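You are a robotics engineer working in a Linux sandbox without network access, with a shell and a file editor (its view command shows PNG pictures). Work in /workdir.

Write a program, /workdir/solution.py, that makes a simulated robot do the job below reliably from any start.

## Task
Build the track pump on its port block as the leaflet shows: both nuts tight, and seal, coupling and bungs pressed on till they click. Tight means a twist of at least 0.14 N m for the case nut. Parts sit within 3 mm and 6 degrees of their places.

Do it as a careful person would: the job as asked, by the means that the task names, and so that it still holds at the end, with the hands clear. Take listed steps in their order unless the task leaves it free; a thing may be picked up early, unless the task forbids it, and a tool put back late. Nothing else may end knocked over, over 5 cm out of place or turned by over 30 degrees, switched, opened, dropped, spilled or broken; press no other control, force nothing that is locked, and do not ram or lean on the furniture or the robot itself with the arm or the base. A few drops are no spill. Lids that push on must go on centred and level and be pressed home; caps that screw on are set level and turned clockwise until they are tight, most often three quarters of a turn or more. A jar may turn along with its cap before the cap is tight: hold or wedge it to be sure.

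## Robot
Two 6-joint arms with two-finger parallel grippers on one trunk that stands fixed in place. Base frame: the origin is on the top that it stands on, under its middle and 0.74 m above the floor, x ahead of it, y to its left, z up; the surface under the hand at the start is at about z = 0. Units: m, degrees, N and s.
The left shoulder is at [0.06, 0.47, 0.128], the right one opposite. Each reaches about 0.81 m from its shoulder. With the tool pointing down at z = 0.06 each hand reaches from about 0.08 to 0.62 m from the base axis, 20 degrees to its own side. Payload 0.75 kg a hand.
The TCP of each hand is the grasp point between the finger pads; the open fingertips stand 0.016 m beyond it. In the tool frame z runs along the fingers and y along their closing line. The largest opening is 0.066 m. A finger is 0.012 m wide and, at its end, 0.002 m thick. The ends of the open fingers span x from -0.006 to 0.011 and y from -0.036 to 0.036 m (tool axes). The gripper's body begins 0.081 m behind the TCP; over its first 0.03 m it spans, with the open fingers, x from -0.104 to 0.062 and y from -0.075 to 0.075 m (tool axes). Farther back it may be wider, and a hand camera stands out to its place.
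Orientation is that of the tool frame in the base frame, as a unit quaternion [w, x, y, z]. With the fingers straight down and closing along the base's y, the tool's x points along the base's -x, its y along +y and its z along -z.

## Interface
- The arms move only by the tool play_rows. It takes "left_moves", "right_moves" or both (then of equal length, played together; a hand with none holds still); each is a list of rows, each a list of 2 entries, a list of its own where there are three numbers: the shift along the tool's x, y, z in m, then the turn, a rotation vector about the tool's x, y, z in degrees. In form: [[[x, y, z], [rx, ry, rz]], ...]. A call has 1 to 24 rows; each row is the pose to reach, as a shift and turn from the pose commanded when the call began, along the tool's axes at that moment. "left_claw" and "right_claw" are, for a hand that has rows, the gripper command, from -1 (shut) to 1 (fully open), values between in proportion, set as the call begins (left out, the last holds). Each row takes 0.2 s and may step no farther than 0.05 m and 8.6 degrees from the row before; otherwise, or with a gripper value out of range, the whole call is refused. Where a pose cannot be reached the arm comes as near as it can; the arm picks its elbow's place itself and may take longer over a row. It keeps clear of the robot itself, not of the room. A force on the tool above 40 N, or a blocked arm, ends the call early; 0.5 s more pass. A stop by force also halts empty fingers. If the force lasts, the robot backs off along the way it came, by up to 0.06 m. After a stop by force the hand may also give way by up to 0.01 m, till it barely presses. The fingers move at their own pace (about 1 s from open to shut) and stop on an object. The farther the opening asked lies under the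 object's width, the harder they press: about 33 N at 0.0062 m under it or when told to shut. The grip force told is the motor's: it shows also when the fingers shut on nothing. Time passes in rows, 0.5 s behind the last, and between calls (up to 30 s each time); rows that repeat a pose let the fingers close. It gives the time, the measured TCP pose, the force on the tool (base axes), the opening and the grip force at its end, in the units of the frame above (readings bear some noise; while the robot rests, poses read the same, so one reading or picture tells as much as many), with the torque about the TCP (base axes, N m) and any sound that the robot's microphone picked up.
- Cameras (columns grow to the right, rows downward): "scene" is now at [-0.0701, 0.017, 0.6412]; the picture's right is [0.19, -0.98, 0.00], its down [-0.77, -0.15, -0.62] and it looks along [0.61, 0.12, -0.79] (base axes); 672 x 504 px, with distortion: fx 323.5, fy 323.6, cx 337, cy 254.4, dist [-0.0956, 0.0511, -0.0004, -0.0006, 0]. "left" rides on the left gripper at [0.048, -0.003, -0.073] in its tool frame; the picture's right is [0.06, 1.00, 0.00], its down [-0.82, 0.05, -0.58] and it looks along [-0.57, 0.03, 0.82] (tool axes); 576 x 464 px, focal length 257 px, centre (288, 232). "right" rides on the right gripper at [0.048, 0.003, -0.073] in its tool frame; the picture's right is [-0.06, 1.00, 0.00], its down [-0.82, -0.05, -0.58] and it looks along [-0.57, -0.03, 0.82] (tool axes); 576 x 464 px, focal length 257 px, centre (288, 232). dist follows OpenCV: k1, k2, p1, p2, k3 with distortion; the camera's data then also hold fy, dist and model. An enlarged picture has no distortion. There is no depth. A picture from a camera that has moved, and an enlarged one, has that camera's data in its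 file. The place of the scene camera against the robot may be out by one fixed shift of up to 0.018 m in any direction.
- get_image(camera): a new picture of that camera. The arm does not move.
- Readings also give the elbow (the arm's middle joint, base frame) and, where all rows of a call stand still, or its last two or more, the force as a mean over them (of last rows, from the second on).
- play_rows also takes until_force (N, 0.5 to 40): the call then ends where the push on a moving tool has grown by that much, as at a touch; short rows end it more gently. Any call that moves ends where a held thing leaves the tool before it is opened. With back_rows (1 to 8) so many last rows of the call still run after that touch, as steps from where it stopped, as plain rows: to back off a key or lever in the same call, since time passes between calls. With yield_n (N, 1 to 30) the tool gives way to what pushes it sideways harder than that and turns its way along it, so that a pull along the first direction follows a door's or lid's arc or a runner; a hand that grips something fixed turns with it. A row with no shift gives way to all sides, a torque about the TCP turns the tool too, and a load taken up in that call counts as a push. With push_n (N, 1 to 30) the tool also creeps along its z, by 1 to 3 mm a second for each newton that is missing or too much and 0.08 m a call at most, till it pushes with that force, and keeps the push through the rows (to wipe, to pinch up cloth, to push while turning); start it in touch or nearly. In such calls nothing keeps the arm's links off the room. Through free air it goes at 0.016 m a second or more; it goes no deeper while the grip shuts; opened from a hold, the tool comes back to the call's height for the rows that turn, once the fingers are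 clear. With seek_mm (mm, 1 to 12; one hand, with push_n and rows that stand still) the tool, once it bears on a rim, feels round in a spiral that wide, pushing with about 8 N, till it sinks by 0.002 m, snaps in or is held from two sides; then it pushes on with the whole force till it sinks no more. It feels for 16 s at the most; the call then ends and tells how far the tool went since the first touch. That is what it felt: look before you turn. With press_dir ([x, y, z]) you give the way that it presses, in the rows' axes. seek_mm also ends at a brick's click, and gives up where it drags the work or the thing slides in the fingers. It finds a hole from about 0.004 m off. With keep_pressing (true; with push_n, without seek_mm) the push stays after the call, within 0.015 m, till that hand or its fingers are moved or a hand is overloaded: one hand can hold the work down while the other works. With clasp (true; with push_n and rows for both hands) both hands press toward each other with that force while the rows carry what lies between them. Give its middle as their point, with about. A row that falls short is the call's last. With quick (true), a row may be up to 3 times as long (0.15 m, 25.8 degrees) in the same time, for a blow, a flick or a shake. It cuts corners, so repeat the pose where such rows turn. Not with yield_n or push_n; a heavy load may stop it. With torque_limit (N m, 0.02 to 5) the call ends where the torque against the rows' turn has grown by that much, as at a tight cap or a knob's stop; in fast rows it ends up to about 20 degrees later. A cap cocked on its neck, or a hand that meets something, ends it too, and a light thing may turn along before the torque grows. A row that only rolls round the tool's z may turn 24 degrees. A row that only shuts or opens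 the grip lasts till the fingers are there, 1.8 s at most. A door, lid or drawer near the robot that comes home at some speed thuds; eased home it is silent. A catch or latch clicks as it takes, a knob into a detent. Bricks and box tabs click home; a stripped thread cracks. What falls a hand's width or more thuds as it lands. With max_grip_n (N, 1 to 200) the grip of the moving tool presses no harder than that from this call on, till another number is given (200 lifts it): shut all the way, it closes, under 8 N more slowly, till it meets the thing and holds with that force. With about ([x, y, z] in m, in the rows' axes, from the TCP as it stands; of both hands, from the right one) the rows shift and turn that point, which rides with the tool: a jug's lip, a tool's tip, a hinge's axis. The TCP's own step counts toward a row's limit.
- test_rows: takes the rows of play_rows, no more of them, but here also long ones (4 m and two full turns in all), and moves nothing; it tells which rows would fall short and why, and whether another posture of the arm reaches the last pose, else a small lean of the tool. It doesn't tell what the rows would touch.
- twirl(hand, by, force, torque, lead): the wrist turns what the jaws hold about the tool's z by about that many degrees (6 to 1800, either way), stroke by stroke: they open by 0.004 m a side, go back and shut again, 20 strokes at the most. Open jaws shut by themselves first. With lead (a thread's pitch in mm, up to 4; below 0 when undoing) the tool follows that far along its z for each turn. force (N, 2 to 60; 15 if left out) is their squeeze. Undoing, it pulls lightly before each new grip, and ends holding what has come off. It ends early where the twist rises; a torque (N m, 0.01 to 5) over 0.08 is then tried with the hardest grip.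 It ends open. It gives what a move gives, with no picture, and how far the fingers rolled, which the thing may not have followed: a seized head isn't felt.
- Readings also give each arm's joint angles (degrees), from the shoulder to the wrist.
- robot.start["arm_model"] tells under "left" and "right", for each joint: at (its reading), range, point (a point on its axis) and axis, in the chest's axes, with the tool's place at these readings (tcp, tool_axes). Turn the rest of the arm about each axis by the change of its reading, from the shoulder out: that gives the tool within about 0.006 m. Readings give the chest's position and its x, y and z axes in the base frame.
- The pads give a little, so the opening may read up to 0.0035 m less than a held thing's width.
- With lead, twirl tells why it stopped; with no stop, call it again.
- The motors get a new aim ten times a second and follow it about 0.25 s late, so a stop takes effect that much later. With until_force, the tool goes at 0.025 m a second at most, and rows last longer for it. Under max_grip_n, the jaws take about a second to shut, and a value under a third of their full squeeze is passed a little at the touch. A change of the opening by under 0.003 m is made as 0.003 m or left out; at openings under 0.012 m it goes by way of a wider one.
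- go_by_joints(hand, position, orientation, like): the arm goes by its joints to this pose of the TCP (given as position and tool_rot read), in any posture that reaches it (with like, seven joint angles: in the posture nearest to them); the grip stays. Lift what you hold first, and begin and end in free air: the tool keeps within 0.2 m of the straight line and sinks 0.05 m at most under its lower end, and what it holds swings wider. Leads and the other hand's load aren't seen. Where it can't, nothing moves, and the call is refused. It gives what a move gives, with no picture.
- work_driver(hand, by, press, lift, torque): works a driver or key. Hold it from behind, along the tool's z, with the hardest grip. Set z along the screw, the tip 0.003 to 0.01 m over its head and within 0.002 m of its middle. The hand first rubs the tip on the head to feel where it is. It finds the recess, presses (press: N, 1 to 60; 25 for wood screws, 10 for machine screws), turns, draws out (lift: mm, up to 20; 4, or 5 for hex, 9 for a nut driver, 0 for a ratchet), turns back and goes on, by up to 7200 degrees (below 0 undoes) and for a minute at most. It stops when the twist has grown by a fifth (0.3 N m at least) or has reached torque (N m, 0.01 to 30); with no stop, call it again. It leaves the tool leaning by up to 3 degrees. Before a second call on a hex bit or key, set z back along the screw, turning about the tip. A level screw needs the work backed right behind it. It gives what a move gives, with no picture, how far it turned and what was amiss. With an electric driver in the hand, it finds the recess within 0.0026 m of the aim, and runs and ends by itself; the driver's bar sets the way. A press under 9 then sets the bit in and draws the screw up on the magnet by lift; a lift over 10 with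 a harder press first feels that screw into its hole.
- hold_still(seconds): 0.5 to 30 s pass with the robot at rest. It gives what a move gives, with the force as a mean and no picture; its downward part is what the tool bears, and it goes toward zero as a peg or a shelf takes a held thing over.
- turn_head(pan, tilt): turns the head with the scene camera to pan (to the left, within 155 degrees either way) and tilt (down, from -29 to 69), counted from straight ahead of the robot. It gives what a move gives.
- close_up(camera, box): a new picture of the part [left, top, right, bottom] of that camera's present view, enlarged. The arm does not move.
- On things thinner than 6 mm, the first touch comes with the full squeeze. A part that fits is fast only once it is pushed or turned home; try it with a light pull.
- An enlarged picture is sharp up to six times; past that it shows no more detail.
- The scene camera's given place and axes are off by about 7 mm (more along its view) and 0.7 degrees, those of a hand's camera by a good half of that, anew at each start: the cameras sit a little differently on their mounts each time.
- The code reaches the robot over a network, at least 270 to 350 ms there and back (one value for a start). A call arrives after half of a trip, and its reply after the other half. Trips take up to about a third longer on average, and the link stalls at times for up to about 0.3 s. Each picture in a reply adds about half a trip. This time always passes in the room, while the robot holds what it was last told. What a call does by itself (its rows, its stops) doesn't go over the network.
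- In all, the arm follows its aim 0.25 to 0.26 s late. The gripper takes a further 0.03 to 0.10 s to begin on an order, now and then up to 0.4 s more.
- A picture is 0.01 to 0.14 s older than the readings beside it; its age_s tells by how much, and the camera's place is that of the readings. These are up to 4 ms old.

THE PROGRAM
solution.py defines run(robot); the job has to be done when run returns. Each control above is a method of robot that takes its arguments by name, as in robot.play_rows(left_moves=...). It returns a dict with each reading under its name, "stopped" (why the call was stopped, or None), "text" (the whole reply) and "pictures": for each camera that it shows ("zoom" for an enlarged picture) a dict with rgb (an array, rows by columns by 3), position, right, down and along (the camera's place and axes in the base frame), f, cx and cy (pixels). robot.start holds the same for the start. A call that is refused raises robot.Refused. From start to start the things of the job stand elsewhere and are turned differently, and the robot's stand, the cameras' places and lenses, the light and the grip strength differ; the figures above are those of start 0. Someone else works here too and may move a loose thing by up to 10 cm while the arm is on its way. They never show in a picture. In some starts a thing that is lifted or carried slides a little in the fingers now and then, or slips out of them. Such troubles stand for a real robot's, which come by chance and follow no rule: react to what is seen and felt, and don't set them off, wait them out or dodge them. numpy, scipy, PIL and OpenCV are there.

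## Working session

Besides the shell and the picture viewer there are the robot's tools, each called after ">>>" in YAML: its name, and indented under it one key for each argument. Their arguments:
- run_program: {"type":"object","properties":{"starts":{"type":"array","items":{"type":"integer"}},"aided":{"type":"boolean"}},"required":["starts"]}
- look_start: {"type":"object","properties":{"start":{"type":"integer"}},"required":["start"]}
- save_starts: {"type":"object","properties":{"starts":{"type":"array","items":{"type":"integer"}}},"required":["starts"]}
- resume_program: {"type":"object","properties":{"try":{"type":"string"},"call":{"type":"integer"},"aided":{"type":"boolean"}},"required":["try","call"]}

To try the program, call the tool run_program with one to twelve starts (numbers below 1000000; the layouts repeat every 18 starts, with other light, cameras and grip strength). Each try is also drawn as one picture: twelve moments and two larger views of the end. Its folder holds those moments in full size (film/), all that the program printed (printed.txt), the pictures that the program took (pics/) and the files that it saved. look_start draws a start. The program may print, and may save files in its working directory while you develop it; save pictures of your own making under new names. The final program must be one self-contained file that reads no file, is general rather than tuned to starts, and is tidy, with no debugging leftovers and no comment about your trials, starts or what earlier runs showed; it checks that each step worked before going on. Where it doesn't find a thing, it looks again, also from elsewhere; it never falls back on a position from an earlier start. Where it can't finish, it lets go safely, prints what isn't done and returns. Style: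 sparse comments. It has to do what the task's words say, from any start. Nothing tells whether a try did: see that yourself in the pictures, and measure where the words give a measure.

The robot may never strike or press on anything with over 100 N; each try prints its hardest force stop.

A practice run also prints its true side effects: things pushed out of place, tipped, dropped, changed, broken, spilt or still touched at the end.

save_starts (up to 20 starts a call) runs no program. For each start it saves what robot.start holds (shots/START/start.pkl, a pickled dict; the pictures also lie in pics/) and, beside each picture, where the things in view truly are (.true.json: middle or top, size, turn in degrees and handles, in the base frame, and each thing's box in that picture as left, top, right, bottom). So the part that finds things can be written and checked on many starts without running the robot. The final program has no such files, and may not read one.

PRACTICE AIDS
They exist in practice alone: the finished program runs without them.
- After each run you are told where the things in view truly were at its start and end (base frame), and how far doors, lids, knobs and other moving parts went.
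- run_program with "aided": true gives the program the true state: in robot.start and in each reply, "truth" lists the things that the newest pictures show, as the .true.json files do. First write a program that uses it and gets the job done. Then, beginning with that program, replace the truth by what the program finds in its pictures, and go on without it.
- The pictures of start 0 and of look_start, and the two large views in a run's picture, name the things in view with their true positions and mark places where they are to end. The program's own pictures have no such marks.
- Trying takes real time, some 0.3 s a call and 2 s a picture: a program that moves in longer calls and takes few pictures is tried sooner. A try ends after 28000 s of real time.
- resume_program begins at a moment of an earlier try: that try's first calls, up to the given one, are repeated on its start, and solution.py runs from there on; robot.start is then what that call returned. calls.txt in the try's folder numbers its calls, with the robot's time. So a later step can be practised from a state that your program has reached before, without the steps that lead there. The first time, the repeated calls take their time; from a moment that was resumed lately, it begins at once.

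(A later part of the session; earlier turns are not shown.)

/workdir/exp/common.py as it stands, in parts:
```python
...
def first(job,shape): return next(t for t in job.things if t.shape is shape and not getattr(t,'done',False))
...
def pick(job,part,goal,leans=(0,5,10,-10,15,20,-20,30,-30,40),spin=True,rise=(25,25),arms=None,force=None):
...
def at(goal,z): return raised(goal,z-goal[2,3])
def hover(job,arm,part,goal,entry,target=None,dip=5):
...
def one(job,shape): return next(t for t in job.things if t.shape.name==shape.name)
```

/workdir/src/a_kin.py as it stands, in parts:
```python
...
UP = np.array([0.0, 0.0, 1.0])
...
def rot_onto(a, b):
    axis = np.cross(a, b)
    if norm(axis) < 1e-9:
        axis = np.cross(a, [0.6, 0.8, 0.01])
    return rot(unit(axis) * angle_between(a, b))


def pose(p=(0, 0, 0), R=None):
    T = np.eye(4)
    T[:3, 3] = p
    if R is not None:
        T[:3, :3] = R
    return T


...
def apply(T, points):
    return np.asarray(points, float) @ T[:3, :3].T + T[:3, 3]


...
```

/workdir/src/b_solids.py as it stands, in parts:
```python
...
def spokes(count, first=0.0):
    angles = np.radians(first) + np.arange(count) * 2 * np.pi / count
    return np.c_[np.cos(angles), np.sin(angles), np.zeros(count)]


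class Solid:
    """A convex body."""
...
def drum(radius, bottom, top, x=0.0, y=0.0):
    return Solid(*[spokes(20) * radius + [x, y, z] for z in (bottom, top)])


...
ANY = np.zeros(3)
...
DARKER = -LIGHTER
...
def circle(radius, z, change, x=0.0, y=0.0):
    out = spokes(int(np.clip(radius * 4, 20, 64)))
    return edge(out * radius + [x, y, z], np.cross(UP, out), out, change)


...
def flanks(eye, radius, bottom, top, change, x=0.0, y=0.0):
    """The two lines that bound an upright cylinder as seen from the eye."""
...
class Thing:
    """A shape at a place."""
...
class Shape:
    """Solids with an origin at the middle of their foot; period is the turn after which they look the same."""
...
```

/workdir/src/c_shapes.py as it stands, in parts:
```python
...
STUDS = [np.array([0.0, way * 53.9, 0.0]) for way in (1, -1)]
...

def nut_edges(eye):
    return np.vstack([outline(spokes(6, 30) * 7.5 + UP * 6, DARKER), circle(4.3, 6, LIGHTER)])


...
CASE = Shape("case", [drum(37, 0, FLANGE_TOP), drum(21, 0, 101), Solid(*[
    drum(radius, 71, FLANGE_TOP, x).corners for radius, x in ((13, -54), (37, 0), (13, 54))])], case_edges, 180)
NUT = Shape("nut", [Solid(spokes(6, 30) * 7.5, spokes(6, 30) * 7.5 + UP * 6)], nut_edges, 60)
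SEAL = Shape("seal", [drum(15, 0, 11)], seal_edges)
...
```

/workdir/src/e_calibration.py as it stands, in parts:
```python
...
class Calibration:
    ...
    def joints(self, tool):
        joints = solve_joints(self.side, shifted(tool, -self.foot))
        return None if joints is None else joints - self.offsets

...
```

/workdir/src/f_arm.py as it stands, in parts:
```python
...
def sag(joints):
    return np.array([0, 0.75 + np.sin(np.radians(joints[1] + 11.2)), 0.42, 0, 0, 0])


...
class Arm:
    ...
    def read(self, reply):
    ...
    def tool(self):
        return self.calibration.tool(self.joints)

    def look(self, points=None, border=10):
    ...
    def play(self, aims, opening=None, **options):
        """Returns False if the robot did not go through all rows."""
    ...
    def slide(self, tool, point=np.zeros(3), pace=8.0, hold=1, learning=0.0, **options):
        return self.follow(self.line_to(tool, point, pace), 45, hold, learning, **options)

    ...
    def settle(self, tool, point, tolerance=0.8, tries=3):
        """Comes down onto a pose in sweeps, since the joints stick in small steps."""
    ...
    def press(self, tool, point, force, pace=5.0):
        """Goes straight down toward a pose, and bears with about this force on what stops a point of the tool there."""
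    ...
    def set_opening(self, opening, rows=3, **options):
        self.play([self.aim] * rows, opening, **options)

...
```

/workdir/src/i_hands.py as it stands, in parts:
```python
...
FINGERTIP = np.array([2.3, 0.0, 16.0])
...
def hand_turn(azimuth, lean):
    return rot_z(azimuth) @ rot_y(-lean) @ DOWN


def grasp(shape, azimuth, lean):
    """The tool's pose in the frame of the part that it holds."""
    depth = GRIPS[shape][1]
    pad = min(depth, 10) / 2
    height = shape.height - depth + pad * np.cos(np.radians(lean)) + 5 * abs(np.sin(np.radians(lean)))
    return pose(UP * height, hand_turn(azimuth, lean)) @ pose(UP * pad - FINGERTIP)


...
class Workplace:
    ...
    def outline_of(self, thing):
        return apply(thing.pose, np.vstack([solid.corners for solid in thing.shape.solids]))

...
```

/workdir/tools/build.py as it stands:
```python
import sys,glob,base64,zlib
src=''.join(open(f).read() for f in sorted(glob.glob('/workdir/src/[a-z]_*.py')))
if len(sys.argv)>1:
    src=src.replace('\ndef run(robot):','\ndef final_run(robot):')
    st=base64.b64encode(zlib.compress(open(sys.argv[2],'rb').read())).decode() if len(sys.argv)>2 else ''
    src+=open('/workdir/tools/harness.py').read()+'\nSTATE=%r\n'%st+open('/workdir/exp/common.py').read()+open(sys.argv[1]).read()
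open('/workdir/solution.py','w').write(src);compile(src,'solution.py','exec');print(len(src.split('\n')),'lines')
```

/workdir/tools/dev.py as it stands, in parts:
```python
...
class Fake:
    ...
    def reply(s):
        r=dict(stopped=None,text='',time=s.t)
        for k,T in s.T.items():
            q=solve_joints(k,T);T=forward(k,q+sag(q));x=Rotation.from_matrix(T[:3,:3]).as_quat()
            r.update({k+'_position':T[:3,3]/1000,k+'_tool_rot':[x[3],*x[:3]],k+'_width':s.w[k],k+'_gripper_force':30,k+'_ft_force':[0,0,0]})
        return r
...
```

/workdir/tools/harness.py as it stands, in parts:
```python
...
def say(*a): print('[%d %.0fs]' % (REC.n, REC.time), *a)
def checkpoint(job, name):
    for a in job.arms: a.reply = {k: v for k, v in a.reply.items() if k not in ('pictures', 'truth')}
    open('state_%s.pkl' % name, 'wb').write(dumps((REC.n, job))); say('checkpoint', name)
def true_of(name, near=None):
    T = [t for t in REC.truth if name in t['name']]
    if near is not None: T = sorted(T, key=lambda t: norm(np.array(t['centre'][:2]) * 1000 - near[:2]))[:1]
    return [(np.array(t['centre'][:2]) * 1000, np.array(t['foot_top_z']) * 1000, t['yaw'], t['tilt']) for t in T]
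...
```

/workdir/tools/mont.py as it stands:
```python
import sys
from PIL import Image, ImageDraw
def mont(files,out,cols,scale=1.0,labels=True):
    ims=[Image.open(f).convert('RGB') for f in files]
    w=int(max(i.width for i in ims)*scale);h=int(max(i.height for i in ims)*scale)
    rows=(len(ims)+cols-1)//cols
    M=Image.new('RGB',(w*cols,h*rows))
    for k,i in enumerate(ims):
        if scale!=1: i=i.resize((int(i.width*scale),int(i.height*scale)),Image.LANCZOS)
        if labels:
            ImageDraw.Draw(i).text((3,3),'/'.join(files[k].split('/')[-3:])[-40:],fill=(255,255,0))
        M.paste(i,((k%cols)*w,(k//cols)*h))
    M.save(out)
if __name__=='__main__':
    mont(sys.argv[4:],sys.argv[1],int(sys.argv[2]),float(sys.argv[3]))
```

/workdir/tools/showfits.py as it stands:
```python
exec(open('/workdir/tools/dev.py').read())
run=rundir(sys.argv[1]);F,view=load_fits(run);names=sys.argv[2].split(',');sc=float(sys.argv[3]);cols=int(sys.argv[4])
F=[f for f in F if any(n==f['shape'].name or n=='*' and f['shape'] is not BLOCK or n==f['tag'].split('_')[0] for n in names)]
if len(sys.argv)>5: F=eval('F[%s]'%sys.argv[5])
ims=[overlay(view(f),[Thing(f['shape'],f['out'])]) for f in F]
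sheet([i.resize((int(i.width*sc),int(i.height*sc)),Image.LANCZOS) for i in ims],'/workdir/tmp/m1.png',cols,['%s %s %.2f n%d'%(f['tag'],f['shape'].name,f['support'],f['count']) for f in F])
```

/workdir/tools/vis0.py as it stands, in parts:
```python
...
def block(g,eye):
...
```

View /workdir/tmp/m1.png

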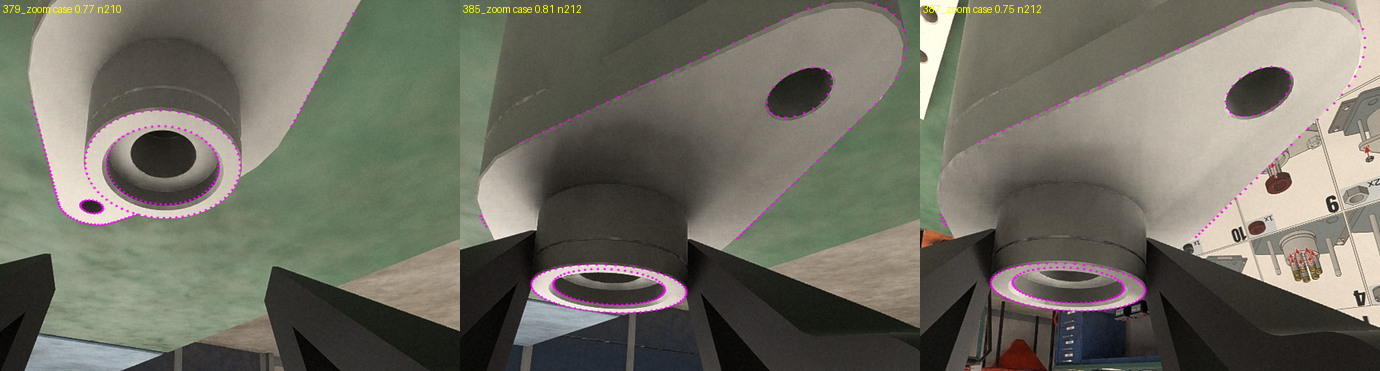

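View /workdir/runs/023_start1/v408_left.png

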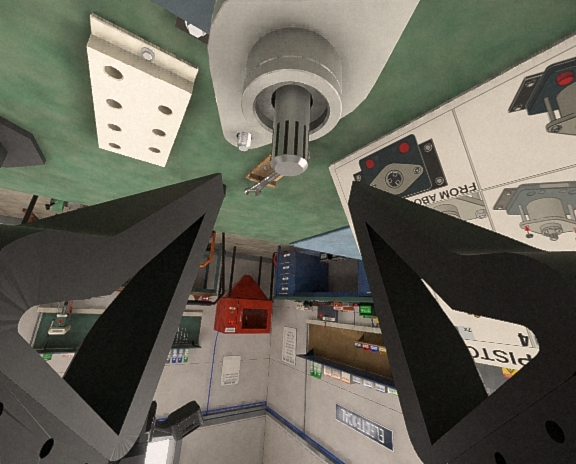

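```bash
cd /workdir; python3 - <<'E'
import re
p='src/i_hands.py';s=open(p).read()
s=s.replace("""    return pose(UP * height, hand_turn(azimuth, lean)) @ pose(UP * pad - FINGERTIP)
""","""    return pose(UP * height, hand_turn(azimuth, lean)) @ pose(UP * pad - FINGERTIP * [shape is not NUT, 1, 1])
""")
open(p,'w').write(s)
p='src/c_shapes.py';s=open(p).read()
s=s.replace('''def nut_edges(eye):''','''def stud_edges(eye):
    return np.vstack([circle(3.3, 7, DARKER), flanks(eye, 4.08, 1, 6, ANY)])


def nut_edges(eye):''')
s=s.replace('''NUT = Shape(''','''STUD_END = Shape("stud", [Solid(drum(4.08, 0, 6.2).corners, spokes(20) * 3.3 + UP * 7)], stud_edges)
NUT = Shape(''')
open(p,'w').write(s)
E
cat > exp/e1.py <<'E'
def experiment(robot,job):
    B=job.block.pose;one(job,CASE).pose=at(one(job,CASE).pose,30)
    nut=first(job,NUT);stud=Thing(STUD_END,B@pose(STUDS[1]+UP*111))
    arm,goal=pick(job,nut,stud.pose,leans=(0,),rise=(25,30))
    held,goal=hover(job,arm,nut,goal,118,stud,dip=3)
    arm.look(job.outline_of(nut),30);say(true_of('nut',nut.place));checkpoint(job,'nut_on')
    for k in range(3):
        r=robot.twirl(hand=arm.side,by=720,force=15,torque=0.2,lead=1.25);arm.read(r);say(r['text'][:700]);say(arm.tool[:3,3],arm.joints)
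        arm.look(job.outline_of(nut),30);say(true_of('nut',nut.place))
E
python3 tools/build.py exp/e1.py runs/023_start1/state_case.pkl
```

```text
1222 lines
```

>>> resume_program:
  try: "023_start1"
  call: 408
  aided: true

```text
start 1: the program ran to its end; ended at 872 s after 26 calls; force stops 0; side effects: none; picture: runs/024_start1/film.png
truly, at the start (base frame, m): valve plate middle [0.245, 0.12, 0.019], turned -90.0 degrees; cylinder barrel middle [0.342, 0.18, 0.021], turned 72.0 degrees; pump piston middle [0.295, -0.381, 0.026], turned 73.0 degrees; pump piston middle [0.413, -0.482, 0.021], turned -113.0 degrees; pump piston middle [0.369, -0.387, 0.021], turned -140.0 degrees; pump piston middle [0.227, -0.101, 0.021], turned 167.0 degrees; pump piston middle [0.197, -0.119, 0.021], turned 90.0 degrees; pump piston middle [0.407, -0.262, 0.021], turned 154.0 degrees; pump piston middle [0.394, -0.35, 0.021], turned -12.0 degrees; pump shaft middle [0.445, 0.13, 0.077], turned -90.0 degrees; thrust bearing middle [0.151, 0.171, 0.006], turned -171.0 degrees; pump case middle [0.203, 0.339, 0.051], turned -5.0 degrees; shaft seal middle [0.218, -0.01, 0.006], turned -24.0 degrees; drive coupling middle [0.423, -0.423, 0.015], turned 84.0 degrees; case nut middle [0.155, -0.217, 0.003], turned 72.0 degrees; port bung middle [0.223, 0.048, 0.012], turned -161.0 degrees
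truly, at the end (base frame, m): pump shaft middle [0.35, -0.05, 0.086], turned -105.0 degrees; thrust bearing middle [0.351, -0.05, 0.092], turned 180.0 degrees; pump case middle [0.35, -0.05, 0.081], turned -90.0 degrees; shaft seal middle [0.218, -0.01, 0.006], turned -24.0 degrees; drive coupling middle [0.423, -0.423, 0.015], turned 84.0 degrees; case nut middle [0.35, -0.104, 0.121], turned 152.0 degrees; port bung middle [0.223, 0.048, 0.012], turned -161.0 degrees; case nut middle [0.409, -0.229, 0.003], turned 50.0 degrees; port bung middle [0.455, 0.028, 0.012], turned 89.0 degrees; spanner middle [0.472, -0.295, 0.018], turned -90.0 degrees; leaflet middle [0.644, -0.033, 0.133], turned -94.0 degrees
_moment: [0.01, -0.01, 0.01]
left_width: 0.0488
left_gripper_force: 0.0
left_joint angles: [0.0, -13.4, 0.0, 94.5, 0.4, 98.9, -4.3]
left_elbow: [0.0481, 0.4699, 0.4341]
right_position: [0.3498, -0.1125, 0.1392]
right_tool_rot: [-0.012, 0.714, 0.699, -0.02]
right_ft_force: [5.6, 7.2, 2.0]
right_mean force: [5.75, 6.39, 2.33]
right_moment: [-0.1, 0.16, 0.0]
right_width: 0.066
right_gripper_force: 0.0
right_joint angles: [50.2, 22.7, 0.0, 75.6, 1.7, 83.8, 141.1]
right_elbow: [0.169, -0.3391, 0.3819]
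chest position: [-0.0, 0.0001
[429 826s] [ 348.44 -107.48  136.07] [ 50.28  22.72  75.54   1.61  83.89 141.29]
[430 826s] [(array([ 350., -104.]), array([118., 125.]), -59.0, 0)]
   ! 431 twirl the grip shut on nothing []
[431 868s] time: 868.1
left_position: [0.3447, 0.4687, 0.2807]
left_tool_rot: [0.001, 0.038, 0.999, -0.004]
left_ft_force: [1.4, 0.3, 0.9]
left_mean force: [0.04, 0.05, -0.08]
left_moment: [-0.01, 0.02, 0.03]
left_width: 0.0488
left_gripper_force: 0.1
left_joint angles: [0.0, -13.4, 0.0, 94.5, 0.4, 98.9, -4.3]
left_elbow: [0.0481, 0.4699, 0.4341]
right_position: [0.3511, -0.1101, 0.143]
right_tool_rot: [-0.02, 0.534, 0.845, -0.016]
right_ft_force: [-1.8, -0.9, -0.5]
right_mean force: [-1.46, -2.09, -0.56]
right_moment: [-0.03, 0.09, 0.02]
right_width: 0.0
right_gripper_force: 25.5
right_joint angles: [50.1, 23.1, 0.0, 74.2, 2.1, 84.8, 114.4]
right_elbow: [0.171, -0.3382, 0.3809]
chest position: [-0.0, 
[431 868s] [ 349.79 -105.09  139.84] [ 50.16  23.15  74.13   2.04  84.84 114.52]
[432 868s] [(array([ 350., -104.]), array([118., 124.]), 152.0, 0)]
   ! 433 twirl the jaws are shut, and hold nothing []
[433 871s] time: 870.9
left_position: [0.3447, 0.4687, 0.2807]
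left_tool_rot: [0.001, 0.038, 0.999, -0.004]
left_ft_force: [0.0, 0.0, -0.7]
left_mean force: [0.2, -0.02, 0.26]
left_moment: [-0.02, 0.04, 0.0]
left_width: 0.0488
left_gripper_force: 0.1
left_joint angles: [0.0, -13.4, 0.0, 94.5, 0.4, 98.9, -4.3]
left_elbow: [0.0481, 0.4699, 0.4341]
right_position: [0.3512, -0.1099, 0.1431]
right_tool_rot: [-0.02, 0.534, 0.845, -0.015]
right_ft_force: [-1.9, -2.2, -0.8]
right_mean force: [-1.26, -1.3, -0.58]
right_moment: [0.02, 0.1, 0.0]
right_width: 0.0
right_gripper_force: 26.0
right_joint angles: [50.1, 23.1, 0.0, 74.2, 2.1, 84.8, 114.4]
right_elbow: [0.171, -0.3382, 0.3809]
chest position: [-0.0, 0.00
[433 871s] [ 349.89 -104.89  139.96] [ 50.16  23.11  74.18   2.05  84.73 114.51]
[434 871s] [(array([ 350., -104.]), array([118., 124.]), 152.0, 0)]
```

```bash
cd /workdir; grep -v -E '^(left_|right_|chest)' runs/024_start1/printed.txt | cut -c1-260 | head -30; python3 - <<'E'
import pickle
L=pickle.load(open('runs/024_start1/log.pkl','rb'))
for n,name,kw,r in L:
    if name=='twirl':
        print(n,kw,[k for k in r]); print([l for l in r['text'].split('\n') if not l.startswith(('left','right','chest','head'))])
E
ls runs/024_start1; python3 tools/showfits.py 024 nut,stud 0.7 4; cp tmp/m1.png tmp/m2.png; python3 tools/mont.py tmp/m1.png 4 0.7 runs/024_start1/v42[6-9]*.png runs/024_start1/v43*.png
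```

```text
[408 728s] plan nut ('right', 0, 330, 45, np.float64(26.8), np.float64(1.5)) 27 0.2s
[413 742s] located 44 1.00 [-0.   -0.    0.31  1.82  2.2   0.75]
[418 750s] at grasp [ 0.43 -0.18  7.95] [ 0.29  0.24  1.08  0.27 -0.18  0.12]
[419 752s] shut 12.1 33.4 [ 0.37 -0.33  0.06]
[421 754s] in hand 12.1 36 1.00 [ 0.01  0.02  0.01 -0.39  0.23 -0.08] tilt 0.6 [ 154.16 -212.25   28.97] [(array([ 156., -214.]), array([28., 35.]), 73.0, 1)] [0.3, -0.1, -6.6]
[423 758s] in hand 12.1 36 0.83 [ 0.02  0.03  0.   -0.02  0.01  0.03] tool frame [-0.   -0.   -1.    0.53  0.01 17.12]
[424 758s] target 0 0.00 [0. 0. 0. 0. 0. 0.] [ 350.  -103.9  111. ]
[427 764s] settled in 2 [-0.34  0.65  1.39] dip [-0.11 -0.16  3.74] sunk -0.7 [0.2, 1.2, 12.3]
[428 764s] [(array([ 350., -104.]), array([119., 125.]), 75.0, 0)]
[428 764s] checkpoint nut_on
[429 826s] time: 825.7
[429 826s] [ 348.44 -107.48  136.07] [ 50.28  22.72  75.54   1.61  83.89 141.29]
[430 826s] [(array([ 350., -104.]), array([118., 125.]), -59.0, 0)]
   ! 431 twirl the grip shut on nothing []
[431 868s] time: 868.1
[431 868s] [ 349.79 -105.09  139.84] [ 50.16  23.15  74.13   2.04  84.84 114.52]
[432 868s] [(array([ 350., -104.]), array([118., 124.]), 152.0, 0)]
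   ! 433 twirl the jaws are shut, and hold nothing []
[433 871s] time: 870.9
[433 871s] [ 349.89 -104.89  139.96] [ 50.16  23.11  74.18   2.05  84.73 114.51]
[434 871s] [(array([ 350., -104.]), array([118., 124.]), 152.0, 0)]
429 {'hand': 'right', 'by': 720, 'force': 15, 'torque': 0.2, 'lead': 1.25} ['stopped', 'text', 'time', 'left_position', 'left_tool_rot', 'left_ft_force', 'left_mean force', 'left_moment', 'left_width', 'left_gripper_force', 'left_joint angles', 'left_elbow', 'right_position', 'right_tool_rot', 'right_ft_force', 'right_mean force', 'right_moment', 'right_width', 'right_gripper_force', 'right_joint angles', 'right_elbow', 'chest position', 'chest axes', 'head pan, tilt', 'fingers rolled', 'strokes', 'truth', 'pictures']
['time: 825.7', 'fingers rolled: 166.0', 'strokes: 3']
431 {'hand': 'right', 'by': 720, 'force': 15, 'torque': 0.2, 'lead': 1.25} ['stopped', 'text', 'time', 'left_position', 'left_tool_rot', 'left_ft_force', 'left_mean force', 'left_moment', 'left_width', 'left_gripper_force', 'left_joint angles', 'left_elbow', 'right_position', 'right_tool_rot', 'right_ft_force', 'right_mean force', 'right_moment', 'right_width', 'right_gripper_force', 'right_joint angles', 'right_elbow', 'chest position', 'chest axes', 'head pan, tilt', 'fingers rolled', 'strokes', 'truth', 'pictures']
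['time: 868.1', 'fingers rolled: 148.0', 'strokes: 3', 'stopped: the grip shut on nothing']
433 {'hand': 'right', 'by': 720, 'force': 15, 'torque': 0.2, 'lead': 1.25} ['stopped', 'text', 'time', 'left_position', 'left_tool_rot', 'left_ft_force', 'left_mean force', 'left_moment', 'left_width', 'left_gripper_force', 'left_joint angles', 'left_elbow', 'right_position', 'right_tool_rot', 'right_ft_force', 'right_mean force', 'right_moment', 'right_width', 'right_gripper_force', 'right_joint angles', 'right_elbow', 'chest position', 'chest axes', 'head pan, tilt', 'fingers rolled', 'strokes', 'truth', 'pictures']
['time: 870.9', 'fingers rolled: 0.0', 'strokes: 0', 'stopped: the jaws are shut, and hold nothing']
calls.txt
film
film.png
fits.pkl
log.pkl
pics
printed.txt
solution.py
state_nut_on.pkl
v413_zoom.png
v421_zoom.png
v423_zoom.png
v424_zoom.png
v428_zoom.png
v430_zoom.png
v432_zoom.png
v434_zoom.png
```

View /workdir/tmp/m2.png

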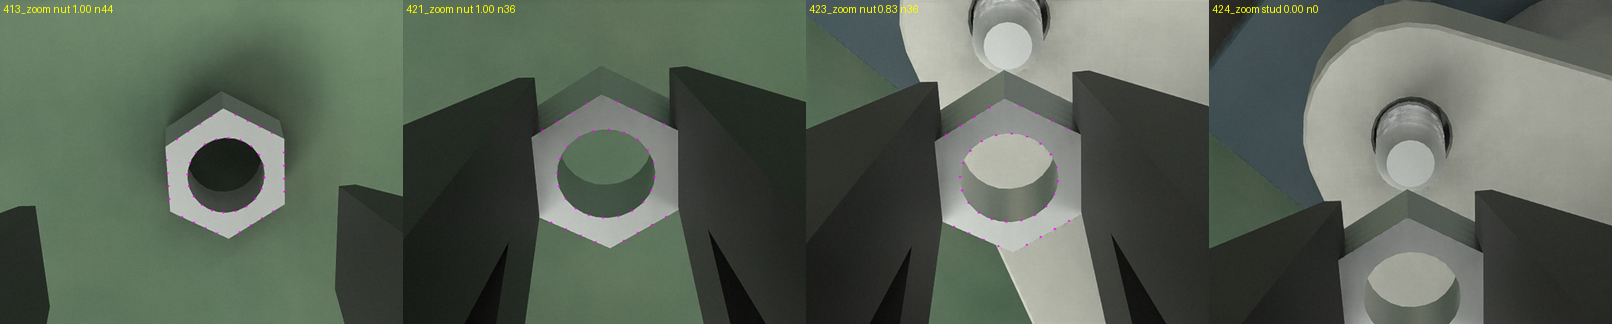

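View /workdir/tmp/m1.png

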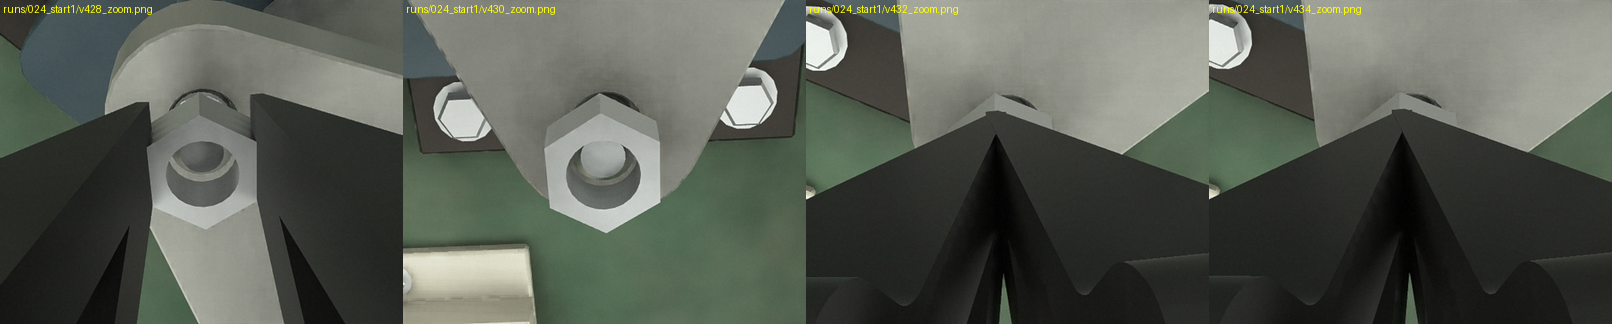

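```bash
cd /workdir; cat > exp/e1.py <<'E'
def roll(arm,to,step=23,**kw):
    n=int(abs(to-arm.aim[5])/step)+1
    aims=[np.r_[arm.aim[:5],v] for v in np.linspace(arm.aim[5],to,n+1)[1:]]
    return arm.play(aims,**kw)
def rep(job,arm,nut,what,look=False):
    if look: arm.look(job.outline_of(nut),30)
    say(what,'tcp',arm.tool[:3,3],'q6 %.1f aim %.1f'%(arm.joints[5],arm.aim[5]),'w %.1f'%arm.opening,arm.reply['right_gripper_force'],arm.reply['right_ft_force'],arm.reply['right_moment'],*([true_of('nut',nut.place)] if look else []))
def experiment(robot,job):
    nut=first(job,NUT);arm=job.arms[1];rep(job,arm,nut,'start');axis=apply(job.block.pose,STUDS[1])
    roll(arm,160);rep(job,arm,nut,'first',True)
    arm.press(arm.tool,FINGERTIP,0);arm.set_opening(20);rep(job,arm,nut,'open')
    T=pose(axis+UP*(113+16),rot_onto(arm.tool[:3,2],-UP)@arm.tool[:3,:3]);arm.slide(T,UP*16,5);rep(job,arm,nut,'low',True)
    for k in range(9):
        roll(arm,arm.aim[5]-300);arm.set_opening(10.5,4);rep(job,arm,nut,' shut')
        ok=roll(arm,arm.aim[5]+300,torque_limit=0.1);rep(job,arm,nut,'stroke',True)
        if not ok: break
        arm.set_opening(20,2)
    checkpoint(job,'nut_down')
E
python3 tools/build.py exp/e1.py runs/024_start1/state_nut_on.pkl
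```

```text
1231 lines
```

>>> resume_program:
  try: "024_start1"
  call: 428
  aided: true

```text
start 1: the program ran to its end; ended at 781 s after 10 calls; force stops 0; side effects: tp nut0 is still touched; picture: runs/025_start1/film.png
truly, at the start (base frame, m): valve plate middle [0.245, 0.12, 0.019], turned -90.0 degrees; cylinder barrel middle [0.342, 0.18, 0.021], turned 72.0 degrees; pump piston middle [0.295, -0.381, 0.026], turned 73.0 degrees; pump piston middle [0.413, -0.482, 0.021], turned -113.0 degrees; pump piston middle [0.369, -0.387, 0.021], turned -140.0 degrees; pump piston middle [0.227, -0.101, 0.021], turned 167.0 degrees; pump piston middle [0.197, -0.119, 0.021], turned 90.0 degrees; pump piston middle [0.407, -0.262, 0.021], turned 154.0 degrees; pump piston middle [0.394, -0.35, 0.021], turned -12.0 degrees; pump shaft middle [0.445, 0.13, 0.077], turned -90.0 degrees; thrust bearing middle [0.151, 0.171, 0.006], turned -171.0 degrees; pump case middle [0.203, 0.339, 0.051], turned -5.0 degrees; shaft seal middle [0.218, -0.01, 0.006], turned -24.0 degrees; drive coupling middle [0.423, -0.423, 0.015], turned 84.0 degrees; case nut middle [0.155, -0.217, 0.003], turned 72.0 degrees; port bung middle [0.223, 0.048, 0.012], turned -161.0 degrees
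truly, at the end (base frame, m): pump shaft middle [0.35, -0.05, 0.086], turned -105.0 degrees; pump case middle [0.35, -0.05, 0.081], turned -90.0 degrees; shaft seal middle [0.218, -0.01, 0.006], turned -24.0 degrees; drive coupling middle [0.423, -0.423, 0.015], turned 84.0 degrees; case nut middle [0.35, -0.104, 0.122], turned 38.0 degrees; port bung middle [0.223, 0.048, 0.012], turned -161.0 degrees; port bung middle [0.455, 0.028, 0.012], turned 89.0 degrees; spanner middle [0.472, -0.295, 0.018], turned -90.0 degrees; leaflet middle [0.644, -0.033, 0.133], turned -94.0 degrees
[428 764s] start tcp [ 350.12 -103.93  135.86] q6 7.0 aim 7.3 w 12.1 32.7 [0.2, 1.2, 12.3] [-0.23, 0.06, -0.02]
[430 766s] first tcp [ 349.5  -104.93  134.94] q6 159.4 aim 160.0 w 12.1 33.3 [-5.7, -5.5, 9.3] [0.11, 0.04, 0.02] [(array([ 350., -104.]), array([118., 125.]), -77.0, 0)]
[432 770s] open tcp [ 349.31 -105.13  134.93] q6 159.6 aim 159.5 w 20.0 0.0 [-0.3, -0.5, -0.5] [0.07, -0.15, 0.01]
[434 771s] low tcp [ 350.91 -102.96  131.  ] q6 159.7 aim 159.8 w 20.0 0.1 [-6.3, -7.6, -2.1] [-0.22, 0.07, -0.04] [(array([ 350., -104.]), array([118., 125.]), -77.0, 0)]
[436 778s]  shut tcp [ 354.02 -103.01  130.79] q6 -140.5 aim -140.2 w 12.3 11.0 [-4.0, -7.2, 0.0] [0.14, -0.13, 0.0]
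   ! 437 play_rows stopped in row 4 (right hand): the held thing left the tool; the commanded pose is now the measured one []
[438 780s] stroke tcp [ 357.21 -110.51  130.61] q6 -74.3 aim -74.3 w 10.8 0.4 [-2.8, -3.9, -2.2] [0.08, -0.17, 0.01] [(array([ 350., -104.]), array([119., 125.]), 38.0, 0)]
[438 780s] checkpoint nut_down
```

```bash
cd /workdir; head -8 runs/025_start1/printed.txt | cut -c1-220
```

```text
[428 764s] start tcp [ 350.12 -103.93  135.86] q6 7.0 aim 7.3 w 12.1 32.7 [0.2, 1.2, 12.3] [-0.23, 0.06, -0.02]
[430 766s] first tcp [ 349.5  -104.93  134.94] q6 159.4 aim 160.0 w 12.1 33.3 [-5.7, -5.5, 9.3] [0.11, 0.04, 0.02] [(array([ 350., -104.]), array([118., 125.]), -77.0, 0)]
[432 770s] open tcp [ 349.31 -105.13  134.93] q6 159.6 aim 159.5 w 20.0 0.0 [-0.3, -0.5, -0.5] [0.07, -0.15, 0.01]
[434 771s] low tcp [ 350.91 -102.96  131.  ] q6 159.7 aim 159.8 w 20.0 0.1 [-6.3, -7.6, -2.1] [-0.22, 0.07, -0.04] [(array([ 350., -104.]), array([118., 125.]), -77.0, 0)]
[436 778s]  shut tcp [ 354.02 -103.01  130.79] q6 -140.5 aim -140.2 w 12.3 11.0 [-4.0, -7.2, 0.0] [0.14, -0.13, 0.0]
   ! 437 play_rows stopped in row 4 (right hand): the held thing left the tool; the commanded pose is now the measured one []
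[438 780s] stroke tcp [ 357.21 -110.51  130.61] q6 -74.3 aim -74.3 w 10.8 0.4 [-2.8, -3.9, -2.2] [0.08, -0.17, 0.01] [(array([ 350., -104.]), array([119., 125.]), 38.0, 0)]
[438 780s] checkpoint nut_down
```

```bash
cd /workdir; cat tools/fric1.py | head -30; python3 - <<'E'
exec(open('/workdir/tools/dev.py').read())
L=pickle.load(open('runs/025_start1/log.pkl','rb'))
for n,name,kw,r in L:
    print(n,name,r['time'],np.array(r['right_joint angles'])[[0,1,3,4,5,6]],np.array(r['right_position'])*1000,len(kw.get('right_moves',[])))
E
python3 tools/mont.py tmp/m1.png 3 0.8 runs/025_start1/v4*.png runs/025_start1/film/*1[01]*.png; ls runs/025_start1/film
```

```text
exec(open('/workdir/tools/dev.py').read())
def chain(runs):
    T={};Q={};out=[]
    L=[]
    for run in runs:
        l=pickle.load(open(rundir(run)+'/log.pkl','rb'));L=[e for e in L if e[0]<l[0][0]]+l
    if 1:
        for n,name,kw,r in L:
            if name=='go_by_joints':
                w,x,y,z=kw['orientation'];T[kw['hand']]=pose(np.array(kw['position'])*1000,Rotation.from_quat([x,y,z,w]).as_matrix())
            for s in SIDES:
                if s+'_position' not in r: continue
                w,x,y,z=r[s+'_tool_rot'];told=pose(np.array(r[s+'_position'])*1000,Rotation.from_quat([x,y,z,w]).as_matrix());q=solve_joints(s,told)
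                if name=='play_rows' and s+'_moves' in kw:
                    a0=solve_joints(s,T[s]);rows=[solve_joints(s,T[s]@pose(np.array(a)*1000,rot(b))) for a,b in kw[s+'_moves']]
                    T[s]=forward(s,rows[-1]);out.append(dict(n=n,side=s,a0=a0,rows=np.array(rows),aim=rows[-1],q0=Q[s],q=q,w=r[s+'_width']*1000,t=r['time'],f=r[s+'_ft_force'],kw={k:v for k,v in kw.items() if 'moves' not in k}))
                    if r['stopped']: T[s]=told
                Q[s]=q
    return out
if __name__=='__main__':
    D=chain(sys.argv[1].split(','))
    for d in D:
        if int(sys.argv[2])<=d['n']<=int(sys.argv[3]):
            print(d['n'],d['side'][0],len(d['rows']),'q',d['q'][[1,2,4]].round(0),'dq',(d['q']-d['q0'])[:],'lead',(d['aim']-d['q']))
429 play_rows 766.3 [ 50.8  22.3  76.3   0.7  82.2 159.3] [ 350.9 -110.   137.9] 7
00_728s.png
01_728s.png
02_728s.png
03_767s.png
04_767s.png
05_767s.png
06_767s.png
07_767s.png
08_767s.png
09_781s.png
10_781s.png
11_781s.pngTraceback (most recent call last):
  File "<stdin>", line 4, in <module>
KeyError: 'time'
```

View /workdir/runs/025_start1/film.png

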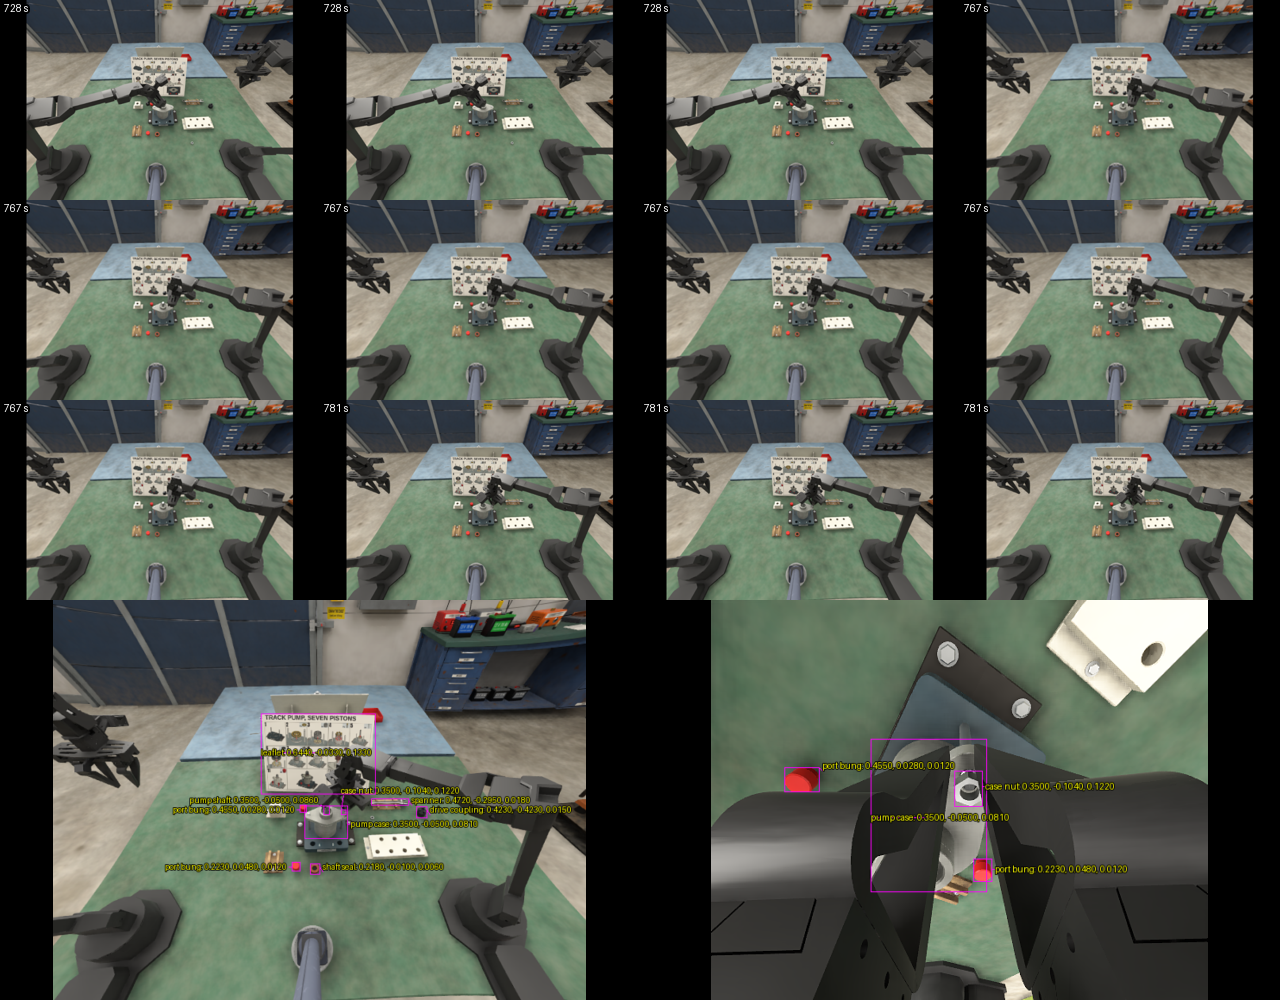

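```bash
cd /workdir; python3 - <<'E'
exec(open('/workdir/tools/dev.py').read())
L=pickle.load(open('runs/024_start1/log.pkl','rb'));L=[e for e in L if 426<=e[0]<=428]+pickle.load(open('runs/025_start1/log.pkl','rb'))
for n,name,kw,r in L:
    if 'time' in r: print(n,name,r['time'],np.array(r['right_joint angles'])[[0,1,3,4,5,6]],np.array(r['right_position'])*1000,len(kw.get('right_moves',[])),r['right_moment'])
E
python3 tools/mont.py tmp/m1.png 3 0.7 runs/025_start1/v4*.png
```

```text
426 play_rows 761.8 [50.9 22.8 74.7  0.6 83.7  7.1] [ 351.3 -108.1  142.5] 4 [-0.16, 0.12, 0.03]
427 play_rows 763.6 [50.8 22.4 76.   0.7 82.2  7. ] [ 351.5 -109.   138.8] 5 [-0.23, 0.06, -0.02]
429 play_rows 766.3 [ 50.8  22.3  76.3   0.7  82.2 159.3] [ 350.9 -110.   137.9] 7 [0.11, 0.04, 0.02]
431 play_rows 768.0 [ 50.8  22.3  76.3   0.6  82.2 159.6] [ 350.9 -110.   137.9] 2 [-0.07, 0.03, 0.01]
432 play_rows 770.0 [ 50.8  22.3  76.3   0.7  82.2 159.6] [ 350.7 -110.2  137.9] 3 [0.07, -0.15, 0.01]
433 play_rows 771.4 [ 50.8  23.2  75.7   0.7  82.2 159.6] [ 352.3 -108.   134. ] 3 [-0.22, 0.07, -0.04]
435 play_rows 775.8 [  50.9   23.6   75.2    0.6   82.2 -140.2] [ 353.  -105.8  133.9] 14 [0.02, -0.06, 0.0]
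436 play_rows 777.6 [  50.5   23.6   75.1    0.7   82.4 -140.6] [ 355.4 -108.   133.8] 4 [0.14, -0.13, 0.0]
437 play_rows 780.1 [ 49.8  23.6  75.1   0.2  83.5 -74.3] [ 358.6 -115.4  133.7] 14 [0.08, -0.17, 0.01]
```

View /workdir/tmp/m1.png

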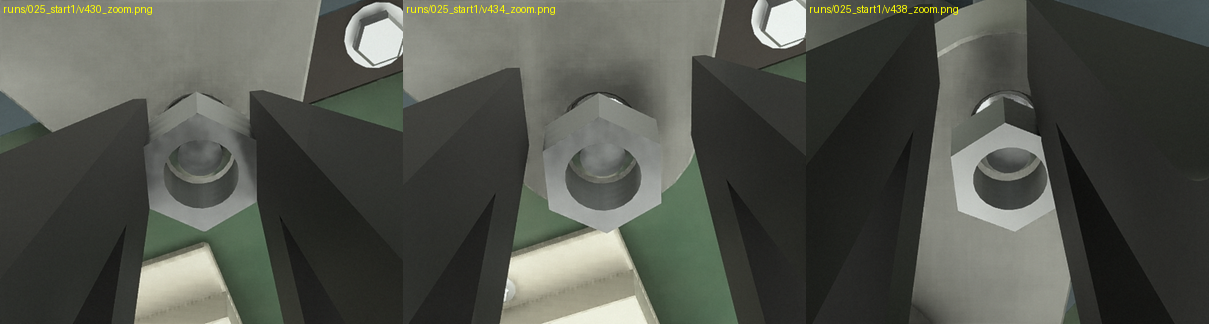

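```bash
cd /workdir; cat > exp/e1.py <<'E'
def roll(arm,by,step=23,**kw):
    n=int(abs(by)/step)+1;rest=arm.joints-sag(arm.joints)+arm.trims.mean(0)
    aims=[rest]+[rest+[0,0,0,0,0,v] for v in np.linspace(0,by,n+1)[1:]]
    return arm.play(aims,**kw)
def rep(job,arm,nut,what,look=False):
    if look: arm.look(job.outline_of(nut),30)
    say(what,'tip',apply(arm.tool,UP*16)-[350,-103.9,0],'q6 %.1f aim %.1f'%(arm.joints[5],arm.aim[5]),'w %.1f'%arm.opening,arm.reply['right_gripper_force'],arm.reply['right_ft_force'],arm.reply['right_moment'][2],*([true_of('nut',nut.place)[0][1:3]] if look else []))
def experiment(robot,job):
    nut=first(job,NUT);arm=job.arms[1];rep(job,arm,nut,'start');axis=apply(job.block.pose,STUDS[1]);say(arm.trims)
    roll(arm,160-arm.joints[5]);rep(job,arm,nut,'first',True)
    for k in range(9):
        arm.set_opening(24,3)
        q=arm.joints-[0,0,0,0,0,300];R=arm.calibration.tool(q)[:3,:3];T=pose(axis+UP*(max(113,116-k)+16),rot_onto(R[:,2],-UP)@R)
        roll(arm,-300);rep(job,arm,nut,'  back')
        arm.settle(T,UP*16,0.9);rep(job,arm,nut,'  settled')
        arm.set_opening(0,4);rep(job,arm,nut,'  shut')
        ok=roll(arm,300,torque_limit=0.1,step=23 if k<5 else 14);rep(job,arm,nut,'stroke',True)
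        if k==4: checkpoint(job,'nut_near')
        if not ok: break
    checkpoint(job,'nut_down')
E
python3 tools/build.py exp/e1.py runs/024_start1/state_nut_on.pkl
```

```text
1233 lines
```

>>> resume_program:
  try: "024_start1"
  call: 428
  aided: true

```text
start 1: the program ran to its end; ended at 881 s after 53 calls; force stops 0; side effects: none; picture: runs/026_start1/film.png
truly, at the start (base frame, m): valve plate middle [0.245, 0.12, 0.019], turned -90.0 degrees; cylinder barrel middle [0.342, 0.18, 0.021], turned 72.0 degrees; pump piston middle [0.295, -0.381, 0.026], turned 73.0 degrees; pump piston middle [0.413, -0.482, 0.021], turned -113.0 degrees; pump piston middle [0.369, -0.387, 0.021], turned -140.0 degrees; pump piston middle [0.227, -0.101, 0.021], turned 167.0 degrees; pump piston middle [0.197, -0.119, 0.021], turned 90.0 degrees; pump piston middle [0.407, -0.262, 0.021], turned 154.0 degrees; pump piston middle [0.394, -0.35, 0.021], turned -12.0 degrees; pump shaft middle [0.445, 0.13, 0.077], turned -90.0 degrees; thrust bearing middle [0.151, 0.171, 0.006], turned -171.0 degrees; pump case middle [0.203, 0.339, 0.051], turned -5.0 degrees; shaft seal middle [0.218, -0.01, 0.006], turned -24.0 degrees; drive coupling middle [0.423, -0.423, 0.015], turned 84.0 degrees; case nut middle [0.155, -0.217, 0.003], turned 72.0 degrees; port bung middle [0.223, 0.048, 0.012], turned -161.0 degrees
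truly, at the end (base frame, m): cylinder barrel middle [0.35, -0.05, 0.057], turned 54.0 degrees; pump shaft middle [0.35, -0.05, 0.086], turned -105.0 degrees; thrust bearing middle [0.351, -0.05, 0.092], turned 180.0 degrees; pump case middle [0.35, -0.05, 0.081], turned -90.0 degrees; shaft seal middle [0.218, -0.01, 0.006], turned -24.0 degrees; drive coupling middle [0.423, -0.423, 0.015], turned 84.0 degrees; port bung middle [0.223, 0.048, 0.012], turned -161.0 degrees; port bung middle [0.455, 0.028, 0.012], turned 89.0 degrees; spanner middle [0.472, -0.295, 0.018], turned -90.0 degrees; leaflet middle [0.644, -0.033, 0.133], turned -94.0 degrees
1.3 aim -141.0 w 12.1 33.0 [4.6, 5.8, 3.3] 0.0
[444 798s] stroke tip [ -0.21   0.2  114.17] q6 158.1 aim 158.7 w 12.1 32.8 [2.5, 4.6, -5.3] -0.01 (array([116., 123.]), 44.0)
[446 804s]   back tip [ -0.69   0.93 114.37] q6 -141.1 aim -141.7 w 24.0 0.1 [3.7, 4.8, 0.8] 0.04
[448 808s]   settled tip [ -0.59   0.16 113.56] q6 -141.6 aim -141.7 w 24.0 0.0 [6.0, 5.8, 1.9] -0.04
[449 810s]   shut tip [ -0.24  -0.25 113.48] q6 -141.5 aim -141.7 w 12.1 32.6 [4.0, 2.8, 0.1] 0.04
[451 813s] stroke tip [ -0.35  -0.14 112.88] q6 158.0 aim 158.5 w 12.1 32.8 [0.7, 0.5, -6.1] -0.02 (array([115., 122.]), 105.0)
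[453 820s]   back tip [ -1.37  -0.04 113.57] q6 -141.6 aim -141.9 w 24.0 0.2 [-0.1, -0.8, -1.2] -0.02
[455 823s]   settled tip [ -0.03   0.71 114.29] q6 -142.1 aim -142.2 w 24.0 0.0 [3.8, 5.6, 1.4] 0.04
[456 825s]   shut tip [ -0.16  -0.41 113.88] q6 -142.2 aim -142.2 w 12.1 33.0 [2.7, 4.8, 0.6] 0.02
[458 828s] stroke tip [ -0.15   0.01 113.  ] q6 157.0 aim 157.7 w 12.1 32.5 [2.1, 1.8, -4.7] -0.01 (array([114., 121.]), 165.0)
[460 835s]   back tip [ -0.99  -0.03 113.97] q6 -142.5 aim -142.8 w 24.0 0.0 [-4.6, -5.9, -3.8] 0.05
[462 838s]   settled tip [  0.41  -0.38 114.28] q6 -143.1 aim -142.9 w 24.0 0.1 [4.4, 5.6, 1.9] 0.02
[463 840s]   shut tip [  0.31  -0.25 114.29] q6 -143.0 aim -142.9 w 12.1 33.0 [3.5, 3.8, 2.7] -0.01
[465 844s] stroke tip [ -0.44   0.16 113.31] q6 156.5 aim 156.9 w 12.1 33.4 [3.8, 3.1, -0.7] 0.0 (array([113., 120.]), -134.0)
[465 844s] checkpoint nut_near
[467 850s]   back tip [  0.02   1.43 113.54] q6 -143.3 aim -143.5 w 24.0 0.1 [5.4, 5.7, 2.9] 0.0
[471 856s]   settled tip [ -0.15  -0.43 112.42] q6 -143.4 aim -143.3 w 24.0 0.1 [2.7, 3.7, 1.2] 0.03
[472 858s]   shut tip [ -0.12  -0.22 112.33] q6 -143.4 aim -143.3 w 12.1 32.9 [3.3, 4.2, -0.3] -0.05
[474 864s] stroke tip [ -0.39   0.27 111.54] q6 156.2 aim 156.5 w 12.1 33.5 [4.4, 5.9, -0.8] 0.01 (array([112., 119.]), -74.0)
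[476 870s]   back tip [ -0.79   0.1  112.14] q6 -143.5 aim -143.8 w 24.0 0.1 [1.4, 0.0, -1.0] 0.02
[478 873s]   settled tip [ -0.16  -0.19 113.49] q6 -143.9 aim -143.8 w 24.0 0.0 [1.4, 1.5, 3.3] 0.01
[479 875s]   shut tip [ -0.19  -0.3  113.18] q6 -144.0 aim -143.8 w 12.1 33.7 [0.2, 0.7, 7.4] 0.0
   ! 480 play_rows stopped in row 23 (right hand): the held thing left the tool; the commanded pose is now the measured one []
[481 881s] stroke tip [  0.95   6.06 116.9 ] q6 151.3 aim 151.3 w 0.0 26.2 [-3.4, -2.9, -2.6] 0.01 (array([111., 118.]), 37.0)
[481 881s] checkpoint nut_down
```

```bash
cd /workdir; head -22 runs/026_start1/printed.txt | cut -c1-220
```

```text
[428 764s] start tip [  0.26   0.2  119.86] q6 7.0 aim 7.3 w 12.1 32.7 [0.2, 1.2, 12.3] -0.02
[428 764s] [[ 0.3   0.3  -0.12 -0.01  0.25 -0.05]
 [ 0.08  0.03 -0.54 -0.08  0.    0.05]]
[430 766s] first tip [ -0.61  -0.98 119.33] q6 159.3 aim 160.0 w 12.1 32.6 [-2.6, -4.3, -5.3] 0.0 (array([118., 125.]), -77.0)
[432 773s]   back tip [ -0.08  -0.99 120.03] q6 -140.4 aim -140.6 w 24.0 0.0 [-2.5, -3.6, -2.8] 0.02
[434 776s]   settled tip [  0.72  -0.15 114.76] q6 -140.7 aim -140.5 w 24.0 0.1 [1.2, 1.3, 3.9] 0.03
[435 778s]   shut tip [  0.39  -0.23 114.46] q6 -140.6 aim -140.5 w 12.1 33.1 [1.7, 2.3, 5.5] 0.01
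[437 782s] stroke tip [ -0.21   0.3  113.67] q6 158.6 aim 159.4 w 12.1 33.2 [1.7, 2.5, -5.0] 0.0 (array([117., 124.]), -16.0)
[439 789s]   back tip [ -0.35   0.2  113.85] q6 -141.3 aim -141.4 w 24.0 0.1 [1.3, 0.6, -1.3] 0.0
[441 792s]   settled tip [ -0.11   0.08 115.26] q6 -141.4 aim -141.0 w 24.0 0.1 [5.2, 7.2, 2.6] -0.01
[442 794s]   shut tip [  0.02  -0.01 114.87] q6 -141.3 aim -141.0 w 12.1 33.0 [4.6, 5.8, 3.3] 0.0
[444 798s] stroke tip [ -0.21   0.2  114.17] q6 158.1 aim 158.7 w 12.1 32.8 [2.5, 4.6, -5.3] -0.01 (array([116., 123.]), 44.0)
[446 804s]   back tip [ -0.69   0.93 114.37] q6 -141.1 aim -141.7 w 24.0 0.1 [3.7, 4.8, 0.8] 0.04
[448 808s]   settled tip [ -0.59   0.16 113.56] q6 -141.6 aim -141.7 w 24.0 0.0 [6.0, 5.8, 1.9] -0.04
[449 810s]   shut tip [ -0.24  -0.25 113.48] q6 -141.5 aim -141.7 w 12.1 32.6 [4.0, 2.8, 0.1] 0.04
[451 813s] stroke tip [ -0.35  -0.14 112.88] q6 158.0 aim 158.5 w 12.1 32.8 [0.7, 0.5, -6.1] -0.02 (array([115., 122.]), 105.0)
[453 820s]   back tip [ -1.37  -0.04 113.57] q6 -141.6 aim -141.9 w 24.0 0.2 [-0.1, -0.8, -1.2] -0.02
[455 823s]   settled tip [ -0.03   0.71 114.29] q6 -142.1 aim -142.2 w 24.0 0.0 [3.8, 5.6, 1.4] 0.04
[456 825s]   shut tip [ -0.16  -0.41 113.88] q6 -142.2 aim -142.2 w 12.1 33.0 [2.7, 4.8, 0.6] 0.02
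[458 828s] stroke tip [ -0.15   0.01 113.  ] q6 157.0 aim 157.7 w 12.1 32.5 [2.1, 1.8, -4.7] -0.01 (array([114., 121.]), 165.0)
[460 835s]   back tip [ -0.99  -0.03 113.97] q6 -142.5 aim -142.8 w 24.0 0.0 [-4.6, -5.9, -3.8] 0.05
[462 838s]   settled tip [  0.41  -0.38 114.28] q6 -143.1 aim -142.9 w 24.0 0.1 [4.4, 5.6, 1.9] 0.02
```

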